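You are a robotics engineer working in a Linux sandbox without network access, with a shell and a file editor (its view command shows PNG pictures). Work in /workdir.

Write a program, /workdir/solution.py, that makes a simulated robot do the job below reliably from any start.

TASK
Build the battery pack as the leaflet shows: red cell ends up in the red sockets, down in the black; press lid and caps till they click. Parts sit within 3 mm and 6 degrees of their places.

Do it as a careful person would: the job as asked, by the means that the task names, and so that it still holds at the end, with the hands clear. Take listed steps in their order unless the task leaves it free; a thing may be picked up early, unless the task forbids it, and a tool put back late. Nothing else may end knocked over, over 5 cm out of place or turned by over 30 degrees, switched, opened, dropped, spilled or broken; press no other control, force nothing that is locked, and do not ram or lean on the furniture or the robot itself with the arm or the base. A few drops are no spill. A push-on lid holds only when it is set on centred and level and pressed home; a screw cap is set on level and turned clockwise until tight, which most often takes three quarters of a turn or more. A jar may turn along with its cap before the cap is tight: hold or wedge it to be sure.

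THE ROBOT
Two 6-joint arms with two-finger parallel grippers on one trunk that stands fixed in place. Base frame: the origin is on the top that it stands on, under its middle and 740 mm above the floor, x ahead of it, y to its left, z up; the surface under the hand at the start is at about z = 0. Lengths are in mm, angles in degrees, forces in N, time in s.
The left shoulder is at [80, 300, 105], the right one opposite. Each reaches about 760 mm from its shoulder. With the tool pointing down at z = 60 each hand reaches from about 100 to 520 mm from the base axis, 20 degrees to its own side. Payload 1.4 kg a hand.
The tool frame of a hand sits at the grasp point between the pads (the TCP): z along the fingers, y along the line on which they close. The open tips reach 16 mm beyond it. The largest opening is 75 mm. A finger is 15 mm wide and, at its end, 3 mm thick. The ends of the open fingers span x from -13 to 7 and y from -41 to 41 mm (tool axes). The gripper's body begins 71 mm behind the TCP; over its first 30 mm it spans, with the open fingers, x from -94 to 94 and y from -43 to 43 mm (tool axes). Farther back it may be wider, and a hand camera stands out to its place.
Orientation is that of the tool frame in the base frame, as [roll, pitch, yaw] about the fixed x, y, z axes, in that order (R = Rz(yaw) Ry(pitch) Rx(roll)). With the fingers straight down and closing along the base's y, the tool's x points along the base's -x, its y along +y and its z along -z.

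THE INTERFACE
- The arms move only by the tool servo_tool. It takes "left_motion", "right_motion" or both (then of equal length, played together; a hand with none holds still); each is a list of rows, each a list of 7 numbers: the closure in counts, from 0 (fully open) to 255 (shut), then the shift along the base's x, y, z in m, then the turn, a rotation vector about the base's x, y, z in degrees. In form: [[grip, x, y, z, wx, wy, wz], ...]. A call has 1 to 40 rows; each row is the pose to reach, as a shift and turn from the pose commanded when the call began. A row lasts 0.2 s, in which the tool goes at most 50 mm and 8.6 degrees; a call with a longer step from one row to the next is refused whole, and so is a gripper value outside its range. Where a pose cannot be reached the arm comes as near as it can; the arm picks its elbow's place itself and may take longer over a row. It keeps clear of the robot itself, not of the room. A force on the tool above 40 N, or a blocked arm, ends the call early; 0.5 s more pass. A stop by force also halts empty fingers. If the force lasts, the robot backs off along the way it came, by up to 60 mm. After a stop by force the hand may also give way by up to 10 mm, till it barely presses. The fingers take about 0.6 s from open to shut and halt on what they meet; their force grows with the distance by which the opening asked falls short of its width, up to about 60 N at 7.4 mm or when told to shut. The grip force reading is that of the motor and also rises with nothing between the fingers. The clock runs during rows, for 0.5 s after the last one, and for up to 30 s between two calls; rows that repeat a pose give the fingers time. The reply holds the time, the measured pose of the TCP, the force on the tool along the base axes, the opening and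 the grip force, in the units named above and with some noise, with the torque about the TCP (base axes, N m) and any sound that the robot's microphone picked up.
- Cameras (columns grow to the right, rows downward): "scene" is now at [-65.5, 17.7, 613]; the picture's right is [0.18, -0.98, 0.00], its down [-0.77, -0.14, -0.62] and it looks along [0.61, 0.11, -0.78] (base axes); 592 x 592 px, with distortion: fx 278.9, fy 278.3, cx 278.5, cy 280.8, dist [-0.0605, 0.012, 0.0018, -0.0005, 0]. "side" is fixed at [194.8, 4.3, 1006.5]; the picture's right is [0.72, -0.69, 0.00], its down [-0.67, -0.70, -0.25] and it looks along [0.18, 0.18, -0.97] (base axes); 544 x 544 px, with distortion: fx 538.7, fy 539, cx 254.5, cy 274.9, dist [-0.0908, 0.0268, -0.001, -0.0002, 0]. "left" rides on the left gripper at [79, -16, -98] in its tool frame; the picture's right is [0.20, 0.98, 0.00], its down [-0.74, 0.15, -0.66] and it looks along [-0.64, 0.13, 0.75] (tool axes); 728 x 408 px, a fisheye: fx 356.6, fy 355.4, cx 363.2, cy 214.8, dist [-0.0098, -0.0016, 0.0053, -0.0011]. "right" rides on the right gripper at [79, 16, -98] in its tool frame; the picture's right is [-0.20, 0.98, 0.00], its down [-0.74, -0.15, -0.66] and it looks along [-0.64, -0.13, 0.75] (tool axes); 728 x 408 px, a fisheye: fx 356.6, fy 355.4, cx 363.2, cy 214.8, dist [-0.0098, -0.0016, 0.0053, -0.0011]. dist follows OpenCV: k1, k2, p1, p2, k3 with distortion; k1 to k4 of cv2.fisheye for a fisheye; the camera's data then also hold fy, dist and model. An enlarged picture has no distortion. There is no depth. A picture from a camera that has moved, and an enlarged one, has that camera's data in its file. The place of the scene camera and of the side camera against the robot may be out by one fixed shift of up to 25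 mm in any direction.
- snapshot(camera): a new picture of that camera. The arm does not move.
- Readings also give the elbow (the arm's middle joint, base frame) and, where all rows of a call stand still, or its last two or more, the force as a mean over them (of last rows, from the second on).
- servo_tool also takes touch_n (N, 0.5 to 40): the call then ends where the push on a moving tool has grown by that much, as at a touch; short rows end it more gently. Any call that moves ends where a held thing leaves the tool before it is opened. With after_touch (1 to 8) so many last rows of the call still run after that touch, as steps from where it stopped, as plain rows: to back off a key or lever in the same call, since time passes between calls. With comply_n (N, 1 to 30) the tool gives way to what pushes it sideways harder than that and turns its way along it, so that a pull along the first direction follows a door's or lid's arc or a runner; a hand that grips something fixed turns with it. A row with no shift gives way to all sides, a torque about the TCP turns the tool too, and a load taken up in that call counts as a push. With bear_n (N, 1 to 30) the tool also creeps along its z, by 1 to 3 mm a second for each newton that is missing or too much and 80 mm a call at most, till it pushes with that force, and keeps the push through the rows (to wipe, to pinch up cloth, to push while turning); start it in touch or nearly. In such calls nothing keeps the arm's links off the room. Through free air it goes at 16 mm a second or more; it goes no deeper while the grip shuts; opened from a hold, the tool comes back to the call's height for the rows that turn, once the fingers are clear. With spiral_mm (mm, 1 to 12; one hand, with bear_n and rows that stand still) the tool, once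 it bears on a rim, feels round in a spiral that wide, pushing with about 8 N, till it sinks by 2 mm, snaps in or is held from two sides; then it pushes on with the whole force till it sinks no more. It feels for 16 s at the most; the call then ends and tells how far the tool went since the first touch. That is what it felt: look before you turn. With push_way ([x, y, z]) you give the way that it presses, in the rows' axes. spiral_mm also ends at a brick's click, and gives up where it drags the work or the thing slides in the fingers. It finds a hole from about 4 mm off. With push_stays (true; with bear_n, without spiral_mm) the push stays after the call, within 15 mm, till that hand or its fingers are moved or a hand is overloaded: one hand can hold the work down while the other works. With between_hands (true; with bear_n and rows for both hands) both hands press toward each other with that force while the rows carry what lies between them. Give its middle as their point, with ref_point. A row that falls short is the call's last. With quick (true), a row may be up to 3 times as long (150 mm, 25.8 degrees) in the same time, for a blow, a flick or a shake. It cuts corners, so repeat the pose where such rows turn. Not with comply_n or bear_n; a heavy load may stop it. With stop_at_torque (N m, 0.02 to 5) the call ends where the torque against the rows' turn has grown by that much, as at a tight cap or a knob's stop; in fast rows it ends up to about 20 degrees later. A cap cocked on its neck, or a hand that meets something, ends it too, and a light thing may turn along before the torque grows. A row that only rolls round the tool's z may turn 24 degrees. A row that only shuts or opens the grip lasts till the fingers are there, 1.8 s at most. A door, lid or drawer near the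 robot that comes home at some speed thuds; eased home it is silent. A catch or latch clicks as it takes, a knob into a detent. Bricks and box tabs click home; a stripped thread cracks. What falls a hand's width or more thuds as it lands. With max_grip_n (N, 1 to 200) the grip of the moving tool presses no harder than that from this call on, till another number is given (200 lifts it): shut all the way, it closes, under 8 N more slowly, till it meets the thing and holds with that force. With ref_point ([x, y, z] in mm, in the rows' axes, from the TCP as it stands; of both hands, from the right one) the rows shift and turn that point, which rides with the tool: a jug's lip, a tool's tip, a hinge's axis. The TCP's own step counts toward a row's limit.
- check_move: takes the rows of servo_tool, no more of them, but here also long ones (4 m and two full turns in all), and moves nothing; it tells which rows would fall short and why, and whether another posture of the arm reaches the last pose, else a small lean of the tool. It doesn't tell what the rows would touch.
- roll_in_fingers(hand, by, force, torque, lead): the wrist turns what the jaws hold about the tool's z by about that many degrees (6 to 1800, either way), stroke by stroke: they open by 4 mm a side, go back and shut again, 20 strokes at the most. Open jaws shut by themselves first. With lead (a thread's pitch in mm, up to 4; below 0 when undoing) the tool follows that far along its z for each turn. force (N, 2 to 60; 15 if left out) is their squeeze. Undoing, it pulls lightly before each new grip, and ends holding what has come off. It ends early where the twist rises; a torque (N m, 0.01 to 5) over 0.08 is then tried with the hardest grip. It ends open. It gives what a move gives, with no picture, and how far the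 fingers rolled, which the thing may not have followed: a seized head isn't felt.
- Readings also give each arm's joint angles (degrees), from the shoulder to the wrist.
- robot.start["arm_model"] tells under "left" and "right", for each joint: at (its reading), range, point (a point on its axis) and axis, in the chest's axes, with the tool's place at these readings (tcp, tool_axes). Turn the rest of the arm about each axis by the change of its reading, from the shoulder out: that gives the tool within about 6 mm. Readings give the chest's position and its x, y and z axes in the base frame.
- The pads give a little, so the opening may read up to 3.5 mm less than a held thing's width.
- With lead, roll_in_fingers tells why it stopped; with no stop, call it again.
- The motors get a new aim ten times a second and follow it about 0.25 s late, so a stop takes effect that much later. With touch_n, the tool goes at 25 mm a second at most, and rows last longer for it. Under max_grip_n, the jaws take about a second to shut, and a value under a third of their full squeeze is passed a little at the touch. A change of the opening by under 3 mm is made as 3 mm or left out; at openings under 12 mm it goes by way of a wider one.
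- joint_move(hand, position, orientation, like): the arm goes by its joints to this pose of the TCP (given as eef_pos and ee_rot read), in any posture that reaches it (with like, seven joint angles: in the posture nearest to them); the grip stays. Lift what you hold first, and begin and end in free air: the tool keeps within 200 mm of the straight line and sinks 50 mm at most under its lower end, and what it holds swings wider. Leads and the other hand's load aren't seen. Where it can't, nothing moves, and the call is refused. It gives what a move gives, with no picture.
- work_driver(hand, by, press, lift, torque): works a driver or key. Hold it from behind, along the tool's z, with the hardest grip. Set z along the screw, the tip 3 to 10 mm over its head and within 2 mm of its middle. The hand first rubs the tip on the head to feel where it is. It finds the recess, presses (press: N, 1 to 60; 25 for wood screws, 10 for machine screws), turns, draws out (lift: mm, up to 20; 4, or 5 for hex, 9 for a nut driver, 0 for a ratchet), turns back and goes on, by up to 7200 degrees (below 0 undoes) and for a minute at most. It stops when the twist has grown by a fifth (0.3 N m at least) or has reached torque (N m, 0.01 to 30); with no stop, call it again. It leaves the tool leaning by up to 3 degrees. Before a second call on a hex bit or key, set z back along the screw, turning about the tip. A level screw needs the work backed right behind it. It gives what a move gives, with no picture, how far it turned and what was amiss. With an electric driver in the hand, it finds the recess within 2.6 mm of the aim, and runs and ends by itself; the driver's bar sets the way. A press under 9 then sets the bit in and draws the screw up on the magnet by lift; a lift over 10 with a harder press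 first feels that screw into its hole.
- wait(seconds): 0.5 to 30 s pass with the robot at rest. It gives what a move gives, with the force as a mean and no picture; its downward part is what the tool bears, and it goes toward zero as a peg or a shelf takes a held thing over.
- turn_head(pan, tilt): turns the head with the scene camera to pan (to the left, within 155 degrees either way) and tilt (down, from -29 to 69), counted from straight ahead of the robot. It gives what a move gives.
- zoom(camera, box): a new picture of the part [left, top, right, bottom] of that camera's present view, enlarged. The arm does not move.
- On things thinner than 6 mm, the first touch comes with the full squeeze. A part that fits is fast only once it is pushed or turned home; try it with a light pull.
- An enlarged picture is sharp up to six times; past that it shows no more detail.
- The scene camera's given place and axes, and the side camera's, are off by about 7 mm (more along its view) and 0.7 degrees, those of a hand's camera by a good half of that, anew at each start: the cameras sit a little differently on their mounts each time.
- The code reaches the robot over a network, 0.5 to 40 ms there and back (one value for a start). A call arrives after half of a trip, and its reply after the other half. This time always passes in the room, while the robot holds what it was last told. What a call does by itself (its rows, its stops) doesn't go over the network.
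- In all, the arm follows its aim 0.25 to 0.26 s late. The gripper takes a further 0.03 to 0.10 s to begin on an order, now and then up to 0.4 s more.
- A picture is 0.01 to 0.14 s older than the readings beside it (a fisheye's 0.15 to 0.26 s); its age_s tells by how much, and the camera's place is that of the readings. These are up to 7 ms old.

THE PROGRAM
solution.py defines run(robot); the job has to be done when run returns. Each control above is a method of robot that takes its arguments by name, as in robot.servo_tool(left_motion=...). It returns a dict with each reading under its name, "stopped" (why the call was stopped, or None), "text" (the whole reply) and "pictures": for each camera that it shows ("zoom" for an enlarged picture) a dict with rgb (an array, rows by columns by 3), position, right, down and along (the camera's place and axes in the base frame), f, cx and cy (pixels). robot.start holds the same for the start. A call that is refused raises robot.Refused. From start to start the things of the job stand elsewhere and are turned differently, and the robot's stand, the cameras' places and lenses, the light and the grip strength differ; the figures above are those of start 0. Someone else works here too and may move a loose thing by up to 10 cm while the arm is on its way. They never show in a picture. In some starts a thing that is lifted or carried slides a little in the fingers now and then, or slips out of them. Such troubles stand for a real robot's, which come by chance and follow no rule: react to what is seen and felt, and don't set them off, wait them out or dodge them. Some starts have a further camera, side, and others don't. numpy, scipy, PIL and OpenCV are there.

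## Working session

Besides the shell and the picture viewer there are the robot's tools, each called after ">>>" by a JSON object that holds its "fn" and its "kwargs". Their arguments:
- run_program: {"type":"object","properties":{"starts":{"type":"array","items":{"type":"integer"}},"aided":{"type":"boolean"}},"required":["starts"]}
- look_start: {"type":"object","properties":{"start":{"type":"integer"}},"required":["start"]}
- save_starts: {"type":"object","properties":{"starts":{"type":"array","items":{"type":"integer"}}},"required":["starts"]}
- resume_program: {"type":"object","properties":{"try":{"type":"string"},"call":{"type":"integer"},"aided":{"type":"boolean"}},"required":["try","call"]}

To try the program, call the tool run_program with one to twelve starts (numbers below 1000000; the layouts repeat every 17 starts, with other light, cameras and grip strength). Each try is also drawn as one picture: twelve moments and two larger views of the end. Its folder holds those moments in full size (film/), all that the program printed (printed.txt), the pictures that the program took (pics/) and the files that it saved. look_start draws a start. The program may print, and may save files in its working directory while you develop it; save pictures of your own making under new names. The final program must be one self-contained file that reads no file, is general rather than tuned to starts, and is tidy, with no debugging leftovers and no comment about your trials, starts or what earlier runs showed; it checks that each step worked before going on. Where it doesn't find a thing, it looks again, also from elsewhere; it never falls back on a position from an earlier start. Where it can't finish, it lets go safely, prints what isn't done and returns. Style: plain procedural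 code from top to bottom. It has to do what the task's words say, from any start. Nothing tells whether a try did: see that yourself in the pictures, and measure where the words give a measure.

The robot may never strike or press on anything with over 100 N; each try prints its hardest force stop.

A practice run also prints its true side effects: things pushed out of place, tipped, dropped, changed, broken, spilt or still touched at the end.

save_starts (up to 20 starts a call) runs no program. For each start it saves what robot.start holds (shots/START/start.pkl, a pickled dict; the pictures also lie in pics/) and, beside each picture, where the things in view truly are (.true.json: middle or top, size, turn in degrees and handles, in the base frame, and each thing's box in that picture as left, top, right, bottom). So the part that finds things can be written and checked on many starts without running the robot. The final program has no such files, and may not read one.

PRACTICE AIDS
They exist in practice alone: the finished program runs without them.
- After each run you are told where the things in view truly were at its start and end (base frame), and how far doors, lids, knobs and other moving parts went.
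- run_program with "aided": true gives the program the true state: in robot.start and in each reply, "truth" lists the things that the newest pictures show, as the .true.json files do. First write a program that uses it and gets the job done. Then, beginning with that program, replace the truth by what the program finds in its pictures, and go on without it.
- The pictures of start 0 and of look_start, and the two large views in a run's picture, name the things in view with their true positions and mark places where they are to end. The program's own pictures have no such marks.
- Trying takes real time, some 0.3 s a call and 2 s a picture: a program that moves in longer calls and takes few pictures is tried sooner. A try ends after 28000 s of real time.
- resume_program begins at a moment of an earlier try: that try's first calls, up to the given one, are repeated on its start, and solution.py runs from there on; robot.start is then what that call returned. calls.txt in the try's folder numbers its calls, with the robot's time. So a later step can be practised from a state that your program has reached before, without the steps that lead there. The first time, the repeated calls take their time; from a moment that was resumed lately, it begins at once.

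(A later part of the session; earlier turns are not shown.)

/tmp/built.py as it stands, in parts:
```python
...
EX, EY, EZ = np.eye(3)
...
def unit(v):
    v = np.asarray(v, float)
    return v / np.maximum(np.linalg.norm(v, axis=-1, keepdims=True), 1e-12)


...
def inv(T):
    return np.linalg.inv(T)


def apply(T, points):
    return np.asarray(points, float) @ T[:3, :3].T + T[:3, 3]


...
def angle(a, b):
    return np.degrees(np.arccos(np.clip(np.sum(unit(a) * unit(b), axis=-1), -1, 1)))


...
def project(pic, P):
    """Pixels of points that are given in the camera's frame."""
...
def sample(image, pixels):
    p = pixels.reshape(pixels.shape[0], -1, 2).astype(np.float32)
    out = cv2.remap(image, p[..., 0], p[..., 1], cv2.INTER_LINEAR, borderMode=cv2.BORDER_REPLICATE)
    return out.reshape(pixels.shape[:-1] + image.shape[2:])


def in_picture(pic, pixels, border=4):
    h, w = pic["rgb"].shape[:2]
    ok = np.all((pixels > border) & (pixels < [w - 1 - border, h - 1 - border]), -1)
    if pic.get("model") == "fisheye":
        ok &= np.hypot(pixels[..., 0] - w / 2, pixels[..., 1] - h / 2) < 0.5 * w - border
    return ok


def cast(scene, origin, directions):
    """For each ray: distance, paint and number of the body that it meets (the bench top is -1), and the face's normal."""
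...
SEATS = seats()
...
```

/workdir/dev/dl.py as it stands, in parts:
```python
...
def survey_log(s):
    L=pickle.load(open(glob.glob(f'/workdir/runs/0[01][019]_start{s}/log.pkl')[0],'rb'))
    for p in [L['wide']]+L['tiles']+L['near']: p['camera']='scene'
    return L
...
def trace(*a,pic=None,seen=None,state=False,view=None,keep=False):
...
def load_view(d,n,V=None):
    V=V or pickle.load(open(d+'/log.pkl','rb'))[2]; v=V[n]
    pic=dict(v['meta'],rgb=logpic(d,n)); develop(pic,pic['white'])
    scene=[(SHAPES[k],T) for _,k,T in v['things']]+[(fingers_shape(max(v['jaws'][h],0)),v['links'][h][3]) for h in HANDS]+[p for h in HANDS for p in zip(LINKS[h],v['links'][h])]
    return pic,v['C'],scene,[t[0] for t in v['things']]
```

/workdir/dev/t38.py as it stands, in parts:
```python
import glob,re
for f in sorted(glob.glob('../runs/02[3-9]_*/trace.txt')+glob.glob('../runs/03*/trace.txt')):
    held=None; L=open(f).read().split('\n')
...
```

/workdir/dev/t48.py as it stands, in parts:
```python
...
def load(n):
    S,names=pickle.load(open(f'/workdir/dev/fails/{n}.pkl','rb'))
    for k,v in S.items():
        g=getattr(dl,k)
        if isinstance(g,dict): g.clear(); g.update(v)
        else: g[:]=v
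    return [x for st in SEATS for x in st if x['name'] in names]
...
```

```bash
cd /workdir/dev; cat p8_plan.py
```

```text
# ---------------------------------------------------------------- choosing grasps, and places to change the grasp
# A hold is: the closing axis, the width, places for the middle of the pads' ends, and a cost.

HOLDS = dict(
    cell=[(EY, 18, [(0, 0, z), (0, 0, -z)], cost) for z, cost in ((23, 0), (11, 0.2), (27, 1.2))] + [(EY, 18, [(0, 0, 0)], 0.4)],
    red_cap=[(EY, 18, [(0, 0, 3)], 0), (EY, 18, [(0, 0, -1)], 0.3)],
    bridge=[(EX, 14, [(0, 0, 20.2), (0, 0, 22.7)], 0), (EY, 30, [(0, 0, 20.2), (0, 0, 22.7)], 0.4),
            (EX, 14, [(0, y, 22.7) for y in (-9, 9)], 1), (EX, 26, [(0, y, z) for y in (-22, 0, 22) for z in (4, 10.5)], 2),
            (EY, 62, [(x, 0, z) for x in (-6, 0, 6) for z in (2, 10.5)], 2.5), (EZ, 22, [(x, 0, 11) for x in (-2, 2)], 2.5)],
    lid=[(EY, 40, [(0, 0, 8), (0, 0, 10.5)], 0), (EY, 40, [(x, 0, z) for x in (-25, 25) for z in (8, 10.5)], 1.5)],
    board=[(EY, 44, [(x, 0, z) for x in (-3.5, -1.5, 1.5, 3.5) for z in (38, 48)], 0.3), (EX, 14, [(0, 0, 47)], 0),
           (EY, 44, [(x, 0, 52) for x in (-3.5, 0, 3.5)], 1.2), (EX, 14, [(0, y, 52) for y in (-8, 0, 8)], 1.2)])
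HOLDS["black_cap"] = HOLDS["red_cap"]
PAD_END = 10.0
PICK_PLAY, DROP_PLAY = 10.0, 6.0


def grasps_of(kind, step):
    """Tool poses in the thing's frame, leaning in such steps, at which only the pads meet it."""
    found, own = [], packed([(SHAPES[kind], np.eye(4))])
    for axis, width, points, cost in HOLDS[kind]:
        first = EX if axis[2] else EZ
        for y in (axis, -axis) if axis[2] else (axis,):
            for lean in np.arange(0, 360, step):
                z = apply(turn(axis, lean), -first)
                for point in points:
                    found += [(pose(np.c_[np.cross(y, z), y, z], point - (PAD_END + back) * z), width, cost + 0.15 * abs(back))
                              for back in ((0, 2.5) if kind in ROUND else (0,))]
    T, width, cost = (np.array(v) for v in zip(*found))
    free = np.zeros(len(T), bool)
    for w in np.unique(width):
        balls = hand_balls("left", w + 2.5)
        free[width == w] = distances(carried(T[width == w], balls), balls[:, 3], own, 2.0) > 0.4
    return dict(T=T[free], width=width[free], cost=cost[free])


GRASPS = {kind: [grasps_of(kind, step) for step in ((5, 2) if kind in CAPS + ("board",) else (10, 3))] for kind in HOLDS}


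def twins(kind, T):
    """The poses in which the thing looks and works the same."""
    if kind in ROUND and abs(T[2, 2]) > 0.8:
        return T @ np.array([turn(EZ, a) for a in range(0, 360, 15)])
    if kind in ROUND:
        y = unit(np.cross(EZ, T[:3, 2]))
        T = pose(np.c_[np.cross(y, T[:3, 2]), y, T[:3, 2]], T[:3, 3])
    return np.array([T, T @ turn(EZ, 180)])


def station(kind, T, lift, play, cost=0.0, **more):
    """A place where a thing may be taken up or set down, rising straight up by lift, the jaws that much wider than it."""
    return dict(poses=twins(kind, T), lift=lift, play=play, cost=cost, **more)


def ease(hand, T, lift, least=2.0):
    """What it costs the arm to work at each tool pose, the things left aside; endless where it can't."""
    cost = np.full(len(T), np.inf)
    corners = np.array([[6.5, 0, 16, -0.8], [-6.2, 0, 16, -0.8], [-86, 0, -61, 10.4], [87, 0, -108, 18.4]])
    k = np.flatnonzero((T[:, 2, 2] < -0.3) & (T[:, 2, :3] @ corners[:, :3].T + T[:, 2, 3:] > corners[:, 3] + 0.8 * least).all(1))
    room = postures(hand, T[k])[1]
    k, room = k[room > least], room[room > least]
    for step in (shift(0, 0, lift) @ T[k], T[k] @ shift(0, 0, -30)):
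        room = np.minimum(room, postures(hand, step)[1] + 1)
    tilt = np.degrees(np.arccos(-T[k, 2, 2].clip(-1, 1)))
    cost[k] = np.where(room > least, 12 / np.maximum(room, 1) + (tilt / 45) ** 2, np.inf)
    return cost


def tightness(hand, T, opening, lift, solids, least=0.7):
    """What it costs to work so near to other things, or out of the hand camera's sight; endless where they are touched."""
    balls, clear, k = hand_balls(hand, opening), np.full(len(T), 10.0), np.arange(len(T))
    for step in (T, T @ shift(0, 0, -14), shift(0, 0, lift) @ T, T @ shift(0, 0, -30)):
        if len(k):
            near, height = clearance(hand, postures(hand, step[k])[0], balls, solids, 10.0)
            clear[k] = np.minimum(clear[k], np.where(near < height - 1e-3, near, 2.5 * height))
            k = k[clear[k] > least]
    cost = np.full(len(T), np.inf)
    if len(k):
        sight_line = np.linspace([0, 0, PAD_END], ARMS[hand]["mount"][:3, 3], 20)[3:]
        cost[k] = 4 / np.maximum(clear[k], 0.7) + 1.5 * (distances(carried(T[k], sight_line), 0.0, solids, 1.0) < 0.5)
    return cost


def station_costs(hand, place, grasps):
    """What each grasp costs a hand at each pose of a station. At a seat the camera should look down on it.
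    After setbacks chance has a say, so that another way is tried."""
    T = (place["poses"][:, None] @ grasps["T"]).reshape(-1, 4, 4)
    grazing = np.clip((angle(T[:, :3, :3] @ ARMS[hand]["mount"][:3, 3], EZ) - 70) / 10, 0, 3) * ("seat" in place)
    rng = np.random.default_rng([NOW["setbacks"], HANDS.index(hand)])
    whim = min(NOW["setbacks"], 4) * (1 + grasps["T"][:, :3, 2] @ unit(rng.normal(size=3)) + 2 * rng.random()) / 4
    return (ease(hand, T, place["lift"]) + grazing).reshape(len(place["poses"]), -1) + grasps["cost"] / 2 + place["cost"] + whim


def cheapest(moves):
    return min((move for move in moves if move and np.isfinite(move["cost"])), key=lambda move: move["cost"], default=None)


def cheapest_chain(costs, starts, goals, then):
    """Stations and grips (hand and grasp), in turn, on the cheapest way from one of the first to one of the next stations.
    What is set down at one of the others is taken up again at the one that then names."""
    first, last, between = costs[:starts], costs[starts:starts + goals], costs[starts + goals:]
    to_go, steps = last.min(0), []
    for _ in range(3 if len(between) else 0):
        onward = between[then] + to_go
        via = between + onward.min(1, keepdims=True) + 5
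        steps.append((np.where(via.min(0) < to_go, via.argmin(0), -1), onward.argmin(1)))
        to_go = np.minimum(to_go, via.min(0))
    begin_at, grip = np.unravel_index(np.argmin(first + to_go), first.shape)
    total, chain = first[begin_at, grip] + to_go[grip], [(begin_at, grip)]
    for stops, next_grip in steps[::-1]:
        stop = stops[grip]
        if stop >= 0:
            chain += [(starts + goals + stop, grip), (starts + goals + then[stop], next_grip[stop])]
            grip = next_grip[stop]
    return total, chain + [(starts + last[:, grip].argmin(), grip)]


def plan(kind, starts, goals, between=(), fine=False):
    """The first move on the cheapest way from a start to a goal: hand, grasp, both stations and the thing's poses there."""
    stations, grasps, thing = starts + goals + list(between), GRASPS[kind][fine], starts[0]["thing"]
    if thing["on"] in HANDS:
        grasps = dict(T=np.vstack([grasps["T"], [inv(thing["T"])]]), width=np.r_[grasps["width"], thing["width"]],
                      cost=np.r_[grasps["cost"], 0])
    n = len(grasps["T"])
    eases = [np.hstack([station_costs(hand, s, grasps) for hand in HANDS]) for s in stations]
    checked = np.zeros((len(stations), 2 * n), bool)
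    if thing["on"] in HANDS:
        eases[0][:], checked[0] = np.where(np.arange(2 * n) == (1 + HANDS.index(thing["on"])) * n - 1, 0, np.inf), True
    costs = np.array([e.min(0) for e in eases])
    solids, then = {}, [i - s.get("back", 0) for i, s in enumerate(between)]
    for _ in range(300):
        total, chain = cheapest_chain(costs, len(starts), len(goals), then)
        if not np.isfinite(total):
            return None
        doubtful = [(i, chain[j ^ 1][0], grip) for j, (i, grip) in enumerate(chain) if not checked[i, grip]]
        if not doubtful:
            (a, grip), (b, _) = chain[:2]
            trace("plan", kind, "rounds", _, "moves", len(chain) // 2, "cost", round(float(total), 1), [round(float(costs[c]), 1) for c in chain])
            start, goal, twin = stations[a], stations[b], eases[b][:, grip].argmin()
            return dict(hand=HANDS[grip // n], grasp=grasps["T"][grip % n], width=grasps["width"][grip % n], cost=total,
                        thing=start["thing"], start=start, at=start["poses"][eases[a][:, grip].argmin()],
                        goal=goal, to=goal["poses"][twin], rest=stations[b - goal.get("back", 0)]["poses"][twin])
        for i, partner, grip in doubtful:
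            hand, s = HANDS[grip // n], stations[i]
            alike = np.flatnonzero(~checked[i] & (np.arange(2 * n) // n == grip // n) & np.isfinite(costs[i] + costs[partner])
                                   & np.tile(grasps["width"] == grasps["width"][grip % n], 2))
            batch = max(8, 60 // len(s["poses"])) * (1 + 2 * fine)
            grips = np.union1d(alike[np.argsort((costs[i] + costs[partner])[alike])[:batch]], [grip])
            twin, column = np.nonzero(np.isfinite(eases[i][:, grips]))
            column = grips[column]
            without = tuple(t["thing"]["name"] for t in (starts if len(starts) == 1 else [s]) if "thing" in t)
            if (hand, without) not in solids:
                solids[hand, without] = obstacles(hand, without)
            eases[i][twin, column] += tightness(hand, s["poses"][twin] @ grasps["T"][column % n],
                                                grasps["width"][grip % n] + s["play"], s["lift"], solids[hand, without])
            costs[i], checked[i, grips] = eases[i].min(0), True
    return None


def free_spots(thing, count=9):
    """Bare places on the bench, well away from other things and from each other, and handy for the arms."""
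    points = np.mgrid[90:600:15, -600:601:15].reshape(2, -1).T
    points = np.c_[points, np.full(len(points), 8.0)]
    size = SHAPES[thing["kind"]]["radius"]
    seen = cv2.blur(BARE.astype(np.float32), (7, 7))[bench_cells(points)]
    points = points[(seen > 0.6) & (bench_room(points) > size + 50) & within_work(points)]
    room = distances(points[:, None], 0.0, packed(standing((thing["name"],))), 200.0) - size
    reach = np.array([np.linalg.norm(points[:, :2] - FOOT[hand][:2], axis=1) for hand in HANDS])
    merit = np.minimum(room, 80) - 0.4 * np.abs(reach - 330).min(0) + 25 * (reach.max(0) < 520)
    merit[room < 18] = -np.inf
    spots = []
    while len(spots) < count and np.isfinite(merit.max(initial=-np.inf)):
        spots.append(points[merit.argmax(), :2])
        merit[np.linalg.norm(points[:, :2] - spots[-1], axis=1) < 70] = -np.inf
    return spots


def tipped(kind, T, axis, degrees):
    """A resting thing, tipped about one of its level axes onto an edge, from where it rocks back when it is let go."""
    points, R = apply(T, SHAPES[kind]["points"]), turn(T[:3, :3] @ axis, degrees)
    foot = points[points[:, 2] < points[:, 2].min() + 0.5]
    edge = foot[apply(R, foot)[:, 2] < apply(R, foot)[:, 2].min() + 0.05].mean(0)
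    return shift(*edge) @ R @ shift(*-edge) @ T


def stopovers(thing, fine=False):
    """Stations at which a thing may be set down for a new grasp; among the fine ones, also tipped."""
    kind, found = thing["kind"], []
    for x, y in free_spots(thing, 4 if fine else 9):
        for R, period in LYING[kind][:1 if kind in ("lid", "board") else 3]:
            axes = [EY] if kind in CAPS else [a for a in np.eye(3) if abs(R[2, :3] @ a) < 0.5] if kind == "bridge" else []
            tips = [(axis, degrees) for axis in axes for degrees in (-18, 18) if fine]
            for yaw in range(0, max(period, 1), 20):
                level = station(kind, flat(x, y, yaw) @ resting(kind, R), 12, PICK_PLAY, 0.5 * (kind == "cell"), sink=0)
                found.append(level)
                found += [dict(level, poses=np.array([tipped(kind, T, *tip) for T in level["poses"]]), cost=3.0, back=i + 1)
                          for i, tip in enumerate(tips)]
    if kind == "board" and named("stand"):
        found.append(station(kind, place_of(named("stand")) @ shift(0, 0, STAND_FLOOR), 20 - STAND_FLOOR + 8, DROP_PLAY, 1.0,
                             sink=20 - STAND_FLOOR, base="stand"))
    return found


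def seats():
    """The job, step by step: the kind of thing, its pose on the holder and how deep it sinks onto or into its place."""
    steps = [[("cell", shift(x, ROW_Y, 39.5) @ OVER, 18.0) for x in COLUMNS],
             [("cell", shift(x, -ROW_Y, 39.5), 18.0) for x in COLUMNS],
             [("bridge", shift(x, 0, 63.0), 9.0) for x in COLUMNS],
             [("board", shift(SLOT_X, 0, 7.0), 18.0)],
             [("lid", shift(0, 0, 86.8), 7.5)],
             [(kind, shift(TERMINAL_X, y, DECK + 11.7), 9.0) for kind, y in (("red_cap", -ROW_Y), ("black_cap", ROW_Y))]]
    return [[dict(kind=kind, T=T, sink=sink, name="%s at (%d, %d)" % (kind.replace("_", " "), T[0, 3], T[1, 3]))
             for kind, T, sink in step] for step in steps]


SEATS = seats()


def seat_of(thing):
    return place_of(named("holder")) @ next(seat["T"] for step in SEATS for seat in step if seat["name"] == thing["seat"])


def open_seats():
    """The empty places of the first step that isn't done."""
    for step in SEATS:
        empty = [seat for seat in step if not any(thing["seat"] == seat["name"] for thing in THINGS + ASIDE)]
        if empty:
            return empty
    return []


# ---------------------------------------------------------------- choosing where to press, to look from and to shove

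SHOVED_FROM = []
LEANS = np.array([turn(EZ, way) @ turn(EY, 180 - tilt) @ turn(EZ, roll) for tilt in (0, 10, 20, 30, 38, 45, 52, 60, 66)
                  for way in range(0, 360 if tilt else 1, 15) for roll in range(0, 360, 15)])


def top_of(thing):
    """The point of a thing that lies straight over its middle."""
    T, form = place_of(thing), SHAPES[thing["kind"]]
    above = apply(T, form["middle"] + [0, 0, 16 * (thing["kind"] == "board")]) + 100 * EZ
    return above - EZ * cast([(shape([s for s in form["solids"] if not s["mark"]]), T)], above, -EZ[None])[0][0]


def pointing_at(point):
    """Tool poses at which the lowest corner of the shut fingertips is at a point."""
    T = LEANS.copy()
    corner = np.c_[np.clip(-T[:, 2, :2] / 0.15, -1, 1) * [6.3, 3.1], np.full(len(T), 16.0)]
    T[:, :3, 3] = point - np.einsum("nij,nj->ni", T[:, :3, :3], corner)
    return T


def pinching(thing, opening):
    """Tool poses at which the pads, closing level from any side, have a thing between them."""
    T, form = LEANS[np.abs(LEANS[:, 2, 1]) < 0.01].copy(), SHAPES[thing["kind"]]
    T[:, :3, 3] = apply(place_of(thing), form["middle"]) + EZ - PAD_END * T[:, :3, 2]
    balls = hand_balls("left", opening)
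    return T[distances(carried(T, balls), balls[:, 3], packed([(form, place_of(thing))]), 10.0) > 4]


def handiest(hand, T, opening, solids, cost=0.0, most=50):
    """The easiest of many tool poses, with their costs; only those at which the arm touches nothing."""
    cost = cost + ease(hand, T, 8)
    k = np.argsort(cost)[:8 * most]
    k = k[np.isfinite(cost[k])]
    k = np.r_[k[:most // 2], k[most // 2::5]]
    cost = cost[k] + tightness(hand, T[k], opening, 8, solids)
    order = np.argsort(cost)[:min(most, np.isfinite(cost).sum())]
    return T[k[order]], cost[order]


def plan_press(thing):
    """The hand and the tool pose for pressing on a thing's top."""
    T, found = pointing_at(top_of(thing)), []
    for hand in HANDS:
        detour = np.abs(postures(hand, T)[0] - posture_of(hand)).max(1) / 100
        noise = thing["failures"] * np.random.default_rng(thing["failures"]).random(len(T))
        poses, costs = handiest(hand, T, 0.0, obstacles(hand, (thing["name"],)), detour + noise + (1 + T[:, 2, 2]) * 4)
        found += [(cost, hand, tool) for tool, cost in zip(poses, costs) if backward(hand, bearing(hand, tool, 45))[1] > 0][:1]
    return min(found, key=lambda entry: entry[0])[1:] if found else None


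def plan_look(thing):
    """The hand and the posture for a near and free view of a thing."""
    points = apply(place_of(thing), SKINS[thing["kind"]]["points"][:12])
    points = points[np.argsort(-points[:, 2])[:6]]
    others, found = [part for part, t in zip(whole_scene(), THINGS) if t is not thing], []
    T = shift(*points.mean(0)) @ np.vstack([LEANS @ shift(0, 0, -back) for back in (90, 150, 230)])
    for hand in HANDS:
        Q, room = postures(hand, T)
        k = np.flatnonzero((room > 4) & (T[:, 2, 3] > 100))
        sights = (T[k] @ ARMS[hand]["mount"])[:, :3, 3] - points[:, None]
        hidden = np.mean([cast(others, p, unit(s))[0] < np.linalg.norm(s, axis=1) for p, s in zip(points, sights)], 0)
        cost = (6 * hidden + np.linalg.norm(sights[0], axis=1) / 60 + np.abs(angle(sights[0], EZ) - 40) / 25
                + np.abs(Q[k] - posture_of(hand)).max(1) / 100 + 10 / room[k])
        best = np.argsort(cost)[:300:3]
        clear, height = clearance(hand, Q[k[best]], hand_balls(hand, jaws_of(hand)), obstacles(hand)) if len(k) else (0, 0)
        found += [(cost[i], hand, Q[k[i]]) for i in best[np.flatnonzero((clear > 25) & (height > 80))[:1]]]
    return min(found, key=lambda entry: entry[0])[1:] if found else None


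def riders_of(thing):
    """The things that stand in the rack or sit on the holder."""
    solids = packed([(SHAPES[thing["kind"]], place_of(thing))])
    return [t for t in THINGS if t["on"] not in HANDS and t["kind"] not in FIXTURES and thing["kind"] in FIXTURES
            and distances(at_height([place_of(t)[:2, 3]], 10)[None], 0.0, solids)[0] < 0]


def standing_in(thing):
    """The rack, stand or holder that a thing is in, if any."""
    return next((base for base in THINGS if base["kind"] in FIXTURES[1:] and any(t is thing for t in riders_of(base))), None)


def by_a_post(holder):
    """Tool poses at which the pads have the top of one of the holder's posts between them, or else the lid on that."""
    load = [holder] + riders_of(holder)
    T = place_of(holder) @ np.array([shift(x, 0, 77) @ turn(EZ, yaw) @ turn(EY, 180 + lean) @ shift(0, 0, -PAD_END)
                                     for x in (-PEG_X, PEG_X) for yaw in (0, 180) for lean in range(-60, 61, 5)])
    balls = hand_balls("left", 43 if any(t["kind"] == "lid" for t in load) else 29)
    return T[distances(carried(T, balls), balls[:, 3], packed([(SHAPES[t["kind"]], place_of(t)) for t in load]), 2.0) > 0.4]


def free_slides(thing, lengths):
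    """The slides of such lengths on which a thing meets nothing, where they end, and the room that it has there."""
    points = apply(place_of(thing), SKINS[thing["kind"]]["points"][:120])
    others = packed(standing([t["name"] for t in [thing] + riders_of(thing)]))
    slides = np.array([apply(turn(EZ, way), length * EX) for way in range(0, 360, 15) for length in lengths])
    shares = np.array([0, 0.1, 0.25, 0.4, 0.55, 0.7, 0.85, 1])
    room = np.array([distances(points + share * slides[:, None], 0.0, others) for share in shares])
    free = np.all(room >= np.minimum(room[0] - 1.5 + 8 * shares[:, None], 7), 0)
    return slides[free], top_of(thing) + slides[free], room[-1, free]


def best_stroke(thing, slides, prices):
    """The hand, the tool pose and the slide that cost least. A flat thing goes under the fingertips, others are pinched."""
    opening, found = 56.0 if thing["kind"] == "holder" else 46.0 if thing["kind"] in ROUND else 0.0, []
    tools = by_a_post(thing) if thing["kind"] == "holder" else pinching(thing, opening) if opening else pointing_at(top_of(thing))
    for hand in HANDS:
        T, costs = handiest(hand, tools, opening, obstacles(hand, (thing["name"],)), most=30)
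        solids = obstacles(hand, [t["name"] for t in [thing] + riders_of(thing)])
        for i in np.argsort(prices)[:min(25, np.isfinite(prices).sum())] if len(T) else ():
            total = costs + prices[i] + 0.5 * ease(hand, shift(*slides[i]) @ T, 8)
            for share in (0.25, 0.5, 0.75, 1):
                k = np.flatnonzero(np.isfinite(total))
                total[k] += tightness(hand, shift(*share * slides[i]) @ T[k], opening, 8, solids) / 4
            found.append(dict(cost=total.min(), hand=hand, thing=thing, tool=T[total.argmin()], slide=slides[i], opening=opening))
    return cheapest(found)


def awkwardness(points):
    """How far points are from the distance at which an arm works best."""
    return np.min([np.abs(np.linalg.norm(points[:, :2] - FOOT[hand][:2], axis=1) - 360) for hand in HANDS], 0)


def plan_shove(thing):
    """A way to slide a thing that can't be taken up to a better place."""
    slides, ends, room = free_slides(thing, (35, 60, 90, 125, 160))
    prices = (np.maximum(awkwardness(ends), 80) - 2 * np.minimum(room, 45) + 0.1 * np.linalg.norm(slides, axis=1)) / 25
    for spot in SHOVED_FROM:
        prices += 6 * (np.linalg.norm(ends[:, :2] - spot, axis=1) < 30)
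    bare = cv2.blur(BARE.astype(np.float32), (5, 5))[bench_cells(ends)] > 0.3
    return best_stroke(thing, slides, np.where(bare & (bench_room(ends) > 70), prices, np.inf))


def plan_drag(rack):
    """A way to draw the rack a little nearer, though never 4 cm from where it stood."""
    slides, ends, _ = free_slides(rack, (18, 34))
    gain = awkwardness(top_of(rack)[None]) - awkwardness(ends)
    for spot in SHOVED_FROM:
        if np.linalg.norm(spot - top_of(rack)[:2]) < 60:
            gain *= np.linalg.norm(ends[:, :2] - spot, axis=1) < 38
    return best_stroke(rack, slides, np.where(gain > 8, -gain / 4, np.inf))


def plan_room(possible):
    """A way to slide the holder, with all that is on it, to where something is possible that now isn't."""
    holder, stands = named("holder"), named("holder")["T"]
    slides, ends, room = free_slides(holder, (45, 85))
    prices = (awkwardness(ends) - np.minimum(room, 45) + np.linalg.norm(slides, axis=1)) / 25
    prices[bench_room(ends) < 150] = np.inf
    while np.isfinite(prices).any():
        i = prices.argmin()
        move = best_stroke(holder, slides[[i]], prices[[i]])
        holder["T"] = shift(*slides[i]) @ stands
        helps = move and possible()
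        holder["T"] = stands
        if helps:
            return move
        prices[np.linalg.norm(slides - slides[i], axis=1) < 30] = np.inf
    return None


def raking(thing, beyond):
    """Tool poses at which the back of a shut finger lies on top of a thing, with its tip so far beyond the middle."""
    T, form = LEANS[(np.abs(LEANS[:, 2, 0]) < 0.01) & (LEANS[:, 2, 2] > -0.55)].copy(), SHAPES[thing["kind"]]
    balls, own = hand_balls("left", 0.0), packed([(form, place_of(thing))])
    T[:, :3, 3] = apply(place_of(thing), form["middle"]) + beyond * unit(T[:, :3, 2] * [1, 1, 0]) - 16 * T[:, :3, 2] + 50 * EZ
    for _ in range(5):
        T[:, 2, 3] -= distances(carried(T, balls), balls[:, 3], own)
    return T


def plan_rake(thing):
    """A way to roll a round thing nearer that is too far off to be pinched. It goes half as far as the finger on it."""
    found, spot = [], place_of(thing)[:3, 3]
    for hand in HANDS:
        solids = obstacles(hand, (thing["name"],))
        for beyond in (20, 28, 36, 44):
            for tool, cost in zip(*handiest(hand, raking(thing, beyond), 0.0, solids)):
                slide = (18 - 2 * beyond) * unit(tool[:3, 2] * [1, 1, 0])
                end = (shift(*slide) @ tool)[None]
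                cost += tightness(hand, end, 0.0, 8, solids)[0] + np.linalg.norm((spot + slide - FOOT[hand])[:2]) / 5
                if np.isfinite(ease(hand, end, 8)[0]):
                    found.append(dict(cost=cost, hand=hand, thing=thing, tool=tool, slide=slide, opening=0.0))
    return cheapest(found)
```

```bash
cd /workdir/dev; sed -n 80,92p p2_shapes.py; sed -n 122,126p p2_shapes.py; sed -n 1,24p p3_fit.py; sed -n 49,79p p3_fit.py; cat p9_move.py; ls -d ../runs/04* | sed 's/.*runs.//; s/_start.*//' | uniq -c; df -h /workdir | tail -1
```

```text
def holder_shape():
    s = [prism("grey", oblong(0, 0, 247.8, 71.8, 3), 3, DECK), mark("black", oblong(SLOT_X, 0, 5, 47.5), DECK + 0.02)]
    for x in COLUMNS:
        s += [mark("red", circle(x, -ROW_Y, 14.5), DECK + 0.02), mark("black", circle(x, -ROW_Y, 10.75), DECK + 0.05),
              mark("black", circle(x, ROW_Y, 14.5), DECK + 0.02)]
    for side, paint in ((-1, "red"), (1, "black")):
        s += [mark(paint, circle(TERMINAL_X, side * ROW_Y, 12.5), DECK + 0.02),
              prism("any", circle(TERMINAL_X, side * ROW_Y, 4, 12), DECK, DECK + 9.6),
              prism("grey", oblong(side * PEG_X, 0, 12, 26, 2), DECK, POST_TOP),
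              prism("grey", circle(side * PEG_X, 0, 4, 12), POST_TOP, 93.9)]
    return shape(s)


def cap_shape(paint):
    """Origin in the middle, z toward the closed end."""
    return shape([lathe(paint, [(9, -11), (9, 8), (7, 11)]), mark("any", circle(0, 0, 4.5), -11.02)])



# ---------------------------------------------------------------- fitting shapes to pictures
# A scene is a list of (shape, pose in the world). Colours are brightness and two tints, as logarithms
# and relative to the bench top.

COLOURS = np.array([
    [-0.03, 0.0, 0.0, 0.22, 0.035, 0.06],
    [-0.88, -0.06, -0.20, 0.30, 0.045, 0.08],
    [-1.35, -0.06, -0.20, 0.30, 0.06, 0.09],
    [-0.75, 0.84, 0.30, 0.32, 0.19, 0.13],
    [-0.83, -0.55, -0.37, 0.32, 0.20, 0.11],
    [-0.37, 0.16, 0.71, 0.32, 0.07, 0.20],
    [-0.40, 0.59, 0.45, 0.30, 0.13, 0.14],
    [-0.85, -0.60, -0.08, 0.35, 0.20, 0.09],
    [-0.35, -0.03, -0.14, 0.50, 0.04, 0.07],
    [-0.40, 0.09, 0.38, 0.50, 0.09, 0.18],
    [-0.32, 0.26, 0.28, 0.32, 0.08, 0.09],
    [-1.20, -0.05, -0.18, 0.35, 0.06, 0.10],
    [0.14, -0.03, -0.115, 0.24, 0.03, 0.055],
    [-0.80, 0.0, -0.05, 0.28, 0.30, 0.30],
    [-0.60, 0.0, 0.0, 0.80, 0.30, 0.40]])
TINTS = np.array([[1 / 3, 1, 0.5], [1 / 3, -1, 0.5], [1 / 3, 0, -1]], np.float32)


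def cast(scene, origin, directions):
    """For each ray: distance, paint and number of the body that it meets (the bench top is -1), and the face's normal."""
    down = directions[:, 2] < -1e-3
    depth = np.where(down, -origin[2] / np.where(down, directions[:, 2], -1), 1e5)
    paint = np.where(down, PAINT["table"], PAINT["any"])
    body = np.full(len(depth), -1)
    normal = np.tile(EZ, (len(depth), 1))
    for number, (form, T) in enumerate(scene):
        o, all_d = (origin - T[:3, 3]) @ T[:3, :3], directions @ T[:3, :3]
        c = form["middle"] - o
        near = np.flatnonzero(c @ c - np.maximum(all_d @ c, 0) ** 2 < form["radius"] ** 2)
        if not len(near):
            continue
        d = all_d[near]
        for s in form["solids"]:
            c = s["middle"] - o
            k = np.flatnonzero(c @ c - np.maximum(d @ c, 0) ** 2 < s["radius"] ** 2)
            if not len(k):
                continue
            slope = d[k] @ s["faces"][:, :3].T
            t = -(s["faces"][:, :3] @ o + s["faces"][:, 3]) / np.where(np.abs(slope) < 1e-9, 1e-9, slope)
            enter = np.where(slope < 0, t, -np.inf)
            face = enter.argmax(1)
            first, k = enter.max(1), near[k]
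            hit = (first <= np.where(slope >= 0, t, np.inf).min(1)) & (first > 0) & (first < depth[k])
            k = k[hit]
            depth[k], paint[k], body[k] = first[hit], s["paint"], number
            normal[k] = s["faces"][face[hit], :3] @ T[:3, :3].T
    return depth, paint, body, normal




# ---------------------------------------------------------------- moving the arms

ROBOT = {}
FOLDED = np.array([0.0, -20.0, 78.0, 75.0, 0.0, 0.0])
GRIP_FORCE = 30.0
GIVE = np.array([0.14, 0.14, 0.14, 3.0, 3.0, 3.0])  # degrees for each N m


def call(control, **arguments):
    reply = getattr(ROBOT["robot"], control)(**arguments)
    if "left_eef_pos" in reply:
        NOW.update(reply)
        for hand in HANDS:
            note_pose(hand, pose_of(hand, reply))
    if named(NOW["fitting"]) and any(sound in str(reply.get("heard")) for sound in ("snap", "click")):
        named(NOW["fitting"])["clicked"] = True
    return reply


def counts(opening):
    return float(np.clip(255 * (1 - opening / 75), 0, 255))


def posture_of(hand):
    return backward(hand, ARMS[hand]["read"])[0]


def servo(hand, rows, options):
    """Plays rows of shifts (mm) and turns. A row out of reach counts as a stop, and a stretched arm is drawn in a little."""
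    rows = [[ARMS[hand]["grip"], *map(float, row * [1e-3, 1e-3, 1e-3, 1, 1, 1])] for row in rows]
    reply = call("servo_tool", **{hand + "_motion": rows}, **options)
    if "out of reach" not in reply["text"]:
        return reply
    if "stretched" in reply["text"]:
        x, y = 0.006 * unit(FOOT[hand][:2] - ARMS[hand]["read"][:2, 3])
        reply = call("servo_tool", **{hand + "_motion": [[ARMS[hand]["grip"], float(x), float(y), 0, 0, 0, 0]] * 3})
    return dict(reply, stopped="out of reach")


def drive(hand, reads, step=35.0, still=2, **options):
    """Sends a hand through poses, given as they will read. Gives the reply of the last call."""
    arm = ARMS[hand]
    way = [arm["aim"]]
    for T in reads:
        distance, degrees = gap(way[-1], T)
        n = int(max(distance / step, degrees / 6.5)) + 1
        way += [blend(way[-1], T, (i + 1) / n) for i in range(n)]
    way += [way[-1]] * still
    for first in range(0, len(way) - 1, 25):
        A, part, before = way[first], way[first + 1:first + 26], arm["read"]
        rows = [np.r_[T[:3, 3] - A[:3, 3], rotvec(T[:3, :3] @ A[:3, :3].T)] for T in part]
        reply = servo(hand, rows, options)
        passed = [T for T in part if not reply["stopped"] and min(gap(T, E)[0] for E in (A, part[-1])) > 3]
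        for turned in np.diff(backward(hand, np.array([before] + passed + [arm["read"]]))[0], axis=0):
            arm["lash"] = np.clip(arm["lash"] + np.where(np.abs(turned) > 0.04, turned / 0.15, 0), -1, 1)
        if reply["stopped"]:
            break
    arm["aim"] = arm["read"] if reply["stopped"] else way[-1]
    trace("drive", hand, "rows", len(way) - 1, "off", untwist(arm["read"] @ inv(way[-1]))[3:], arm["read"][:3, 3] - way[-1][:3, 3], "F", force_on(hand), "w", NOW[hand + "_grip_width"], options or "", reply["stopped"] or "", reply.get("heard", ""))
    return reply


def trim(hand):
    """In free air: takes most of what the tool falls short of its aim as lasting, so that the next move makes up for it."""
    arm = ARMS[hand]
    arm["aim"] = blend(arm["aim"], arm["read"], np.clip(gap(arm["aim"], arm["read"])[0] / 3, 0.5, 0.9))


def ease_off(hand):
    """In touch: takes the aim back toward where the tool is, so that the hand won't spring when it lets go."""
    drive(hand, [blend(ARMS[hand]["read"], ARMS[hand]["aim"], 0.25)], still=0)


def force_on(hand):
    return np.array(NOW[hand + "_ft_force"], float)


def glide(hand, *poses, **options):
    """Moves the tool straight through true poses. Tells whether it got to the last without a stop."""
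    return not drive(hand, [reading_for(hand, T) for T in poses], **options)["stopped"]


def settle(hand, T, within=0.5):
    """Brings the tool to a true pose and makes up for where it falls short. Tells whether it met nothing."""
    for _ in range(4):
        distance, degrees = gap(tool_of(hand), T)
        if distance < within and degrees < within:
            break
        trim(hand)
        if not glide(hand, T, step=15.0) or np.linalg.norm(force_on(hand)) > 16:
            return False
    return True


def bearing(hand, T, force):
    """The aim at which the soft joints make the fingertips, held up at the true pose T, bear straight down with a force."""
    read = reading_for(hand, T)
    q = backward(hand, read)[0]
    J, push = joint_axes(hand, q)[0], -force * EZ
    torque = (np.degrees(J[:3]).T @ push + J[3:].T @ np.cross(apply(read, [0, 0, 16]), push)) / 1000
    return forward(hand, q + GIVE * torque)


def set_jaws(hand, opening):
    """Opens the jaws so far, or with 0 shuts them on what is between them."""
    ARMS[hand]["grip"] = counts(opening)
    drive(hand, [], still=5 if opening else 8, max_grip_n=GRIP_FORCE)


def jaws_of(hand):
    return max(NOW[hand + "_grip_width"], 0.0)


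def swing_to(hand, way):
    """Moves an arm through postures."""
    length = resampled(way, 2)[1]
    return not drive(hand, forward(hand, resampled(way, int(length / 2.2) + 3)[0][1:]))["stopped"]


def travel(hand, posture):
    """Takes an arm to a posture by a clear way; the other arm is parked first."""
    other = HANDS[1 - HANDS.index(hand)]
    if not ARMS[other]["parked"] and not park(other):
        return False
    ARMS[hand]["parked"] = False
    way = route(hand, posture, jaws_of(hand))
    return way is not None and swing_to(hand, way)


def park(hand):
    if not ARMS[hand]["parked"]:
        way = route(hand, ARMS[hand]["park"], jaws_of(hand))
        ARMS[hand]["parked"] = way is not None and swing_to(hand, way)
    return ARMS[hand]["parked"]


def fold_arms():
    """Draws both hands up and back, out of the head's view."""
    for hand in HANDS:
        here = posture_of(hand)
        ARMS[hand]["park"] = FOLDED + here * [1, 0, 0, 0, 0, 0]
        ARMS[hand]["parked"] = swing_to(hand, np.array([here, ARMS[hand]["park"]]))


def spread_arms():
    """Parks each arm swung outward, as far as there is room for it."""
    for hand in HANDS:
        here = posture_of(hand)
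        for swing in (50, 35, 20):
            goal = FOLDED + [-SIGN[hand] * swing, 0, 0, 0, 0, 0]
            if clearance(hand, np.linspace(here, goal, 12), hand_balls(hand, 75), obstacles(hand))[0].min() > 50:
                ARMS[hand].update(park=goal, parked=swing_to(hand, np.array([here, goal])))
                break


def over(hand, T, opening, rises):
    """The first pose, back along the tool and up from T, that is in reach and has a clear straight way down to T."""
    balls, solids = loaded_balls(hand, opening), obstacles(hand)
    best, most = T, -np.inf
    for back, up in rises:
        high = shift(0, 0, up) @ T @ shift(0, 0, -back)
        Q, room = postures(hand, np.array([blend(T, high, t) for t in (0.25, 0.5, 0.75, 1)]))
        clear = np.min(clearance(hand, Q, balls, solids, 20.0)[0] - [0, 3, 7, 12])
        if room.min() > 1 and clear > most + 1:
            best, most = high, min(clear, 1)
    return best
      1 040
     12 041
      1 042
      1 043
      4 044
     12 045
     12 046
      6 047
/dev/vda        252G   21G   61G  26% /
```

```bash
cd /workdir/dev; cat > t61.py <<'E'
# brass of the terminal post: bare against covered
from dl import *
import re
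seat=[s for st in SEATS for s in st if s['kind']=='black_cap'][0]
out=[]
for d in sorted(glob.glob('/workdir/runs/04[157]_*')):
    if not os.path.exists(d+'/log.pkl'): continue
    V=pickle.load(open(d+'/log.pkl','rb'))[2]; tr=open(d+'/trace.txt').read()
    rel=[int(n) for n in re.findall(r'\[(\d+)\] after release black_cap',tr)]
    mv=[int(n) for n in re.findall(r'\[(\d+)\] MOVE \w+ black_cap \w+ .*-> black cap',tr) ]
    lid=[int(n) for n in re.findall(r'\[(\d+)\] after release lid',tr)]
    held=[int(n) for n in re.findall(r'\[(\d+)\] MOVE \w+ black_cap (?:left|right) .*-> black cap',tr) ]
    if not held or not lid: continue
    on=min([n for n in rel if n>held[-1]] or [10**9])
    for n in sorted(V):
        if n<lid[0] or (held[0]<=n<on) or n>on+30: continue
        pic,C,scene,names=load_view(d,n,V)
        if 'holder' not in names: continue
        k=names.index('holder'); T=scene[k][1]@seat['T']
        if n>=on: scene=[s for i,s in enumerate(scene) if not(i<len(names) and names[i]=='black_cap')]; k=[x for x in names if x!='black_cap'].index('holder')
        P=apply(T,np.mgrid[-3:4:1.5,-3:4:1.5,-9:-1:2].reshape(3,-1).T)
        Pc=apply(inv(C),P); px=project(pic,Pc)
        if not (Pc[:,2]>0).all() or not in_picture(pic,px).all(): continue
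        depth,paint,body,_=cast(scene,C[:3,3],unit(P-C[:3,3]))
        vis=depth>np.linalg.norm(P-C[:3,3],axis=1)-15
        c=sample(pic['colours'],px)
        out.append((os.path.basename(d),n,pic['camera'],n>=on,vis.mean(),pic['f']/np.linalg.norm(Pc[0]),angle(C[:3,3]-P[0],EZ),c,vis))
pickle.dump(out,open('/tmp/brass.pkl','wb')); print(len(out))
E
time OMP_NUM_THREADS=1 python t61.py; cat > /tmp/q.py <<'E'
import pickle,numpy as np
out=pickle.load(open('/tmp/brass.pkl','rb'))
for cam in ('hand','scene'):
  for on in (0,1):
    r=[o for o in out if (o[2]=='scene')==(cam=='scene') and o[3]==on and o[4]>0.95 and o[5]>0.9]
    v=np.array([np.percentile(o[7][:,2],75) for o in r])
    print(cam,on,len(r),np.percentile(v,[0,2,10,25,50,75,90,98,100]).round(2))
    k=np.argsort(v)[::1 if not on else -1][:6]
    print('   ',[(r[i][0][:3]+'_start'+r[i][0][-3:],r[i][1],round(v[i],2),round(r[i][5],1),round(r[i][6])) for i in k])
E
python /tmp/q.py | sed 's/np.float..//g'
```

```text
480
hand 0 150 [0.23 0.25 0.28 0.32 0.39 0.44 0.52 0.61 0.63]
    [('045_start606', 655, (0.23), (1.1), 87), ('045_start606', 625, (0.23), (1.5), 59), ('045_start605', 652, (0.24), (1.2), 87), ('045_start604', 723, (0.25), (1.6), 36), ('045_start606', 657, (0.25), (1.1), 89), ('045_start605', 634, (0.25), (1.3), 84)]
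hand 1 92 [-0.24 -0.22 -0.2  -0.18 -0.12 -0.05 -0.01  0.04  0.05]
    [('045_start601', 884, (0.05), (1.8), 32), ('045_start601', 879, (0.04), (1.6), 37), ('045_start601', 888, (0.04), (2.1), 37), ('045_start601', 886, (0.04), (1.9), 35), ('045_start601', 897, (0.04), (1.8), 31), ('047_start624', 905, (0.0), (1.7), 37)]
scene 0 23 [0.33 0.33 0.35 0.38 0.4  0.45 0.51 0.55 0.57]
    [('045_start606', 619, (0.33), (2.0), 38), ('045_start604', 630, (0.34), (2.1), 34), ('045_start605', 672, (0.35), (2.5), 44), ('045_start607', 714, (0.37), (2.1), 31), ('045_start608', 582, (0.37), (2.1), 34), ('045_start610', 675, (0.38), (2.7), 42)]
scene 1 19 [-0.22 -0.21 -0.19 -0.15 -0.12 -0.07 -0.05 -0.02 -0.02]
    [('045_start601', 880, (-0.02), (2.3), 27), ('045_start601', 900, (-0.02), (2.1), 27), ('047_start618', 922, (-0.05), (2.3), 31), ('047_start618', 902, (-0.05), (2.4), 31), ('047_start624', 903, (-0.07), (2.8), 32), ('047_start624', 906, (-0.07), (2.9), 32)]
real	3m21.439s
user	3m7.725s
sys	0m10.755s
```

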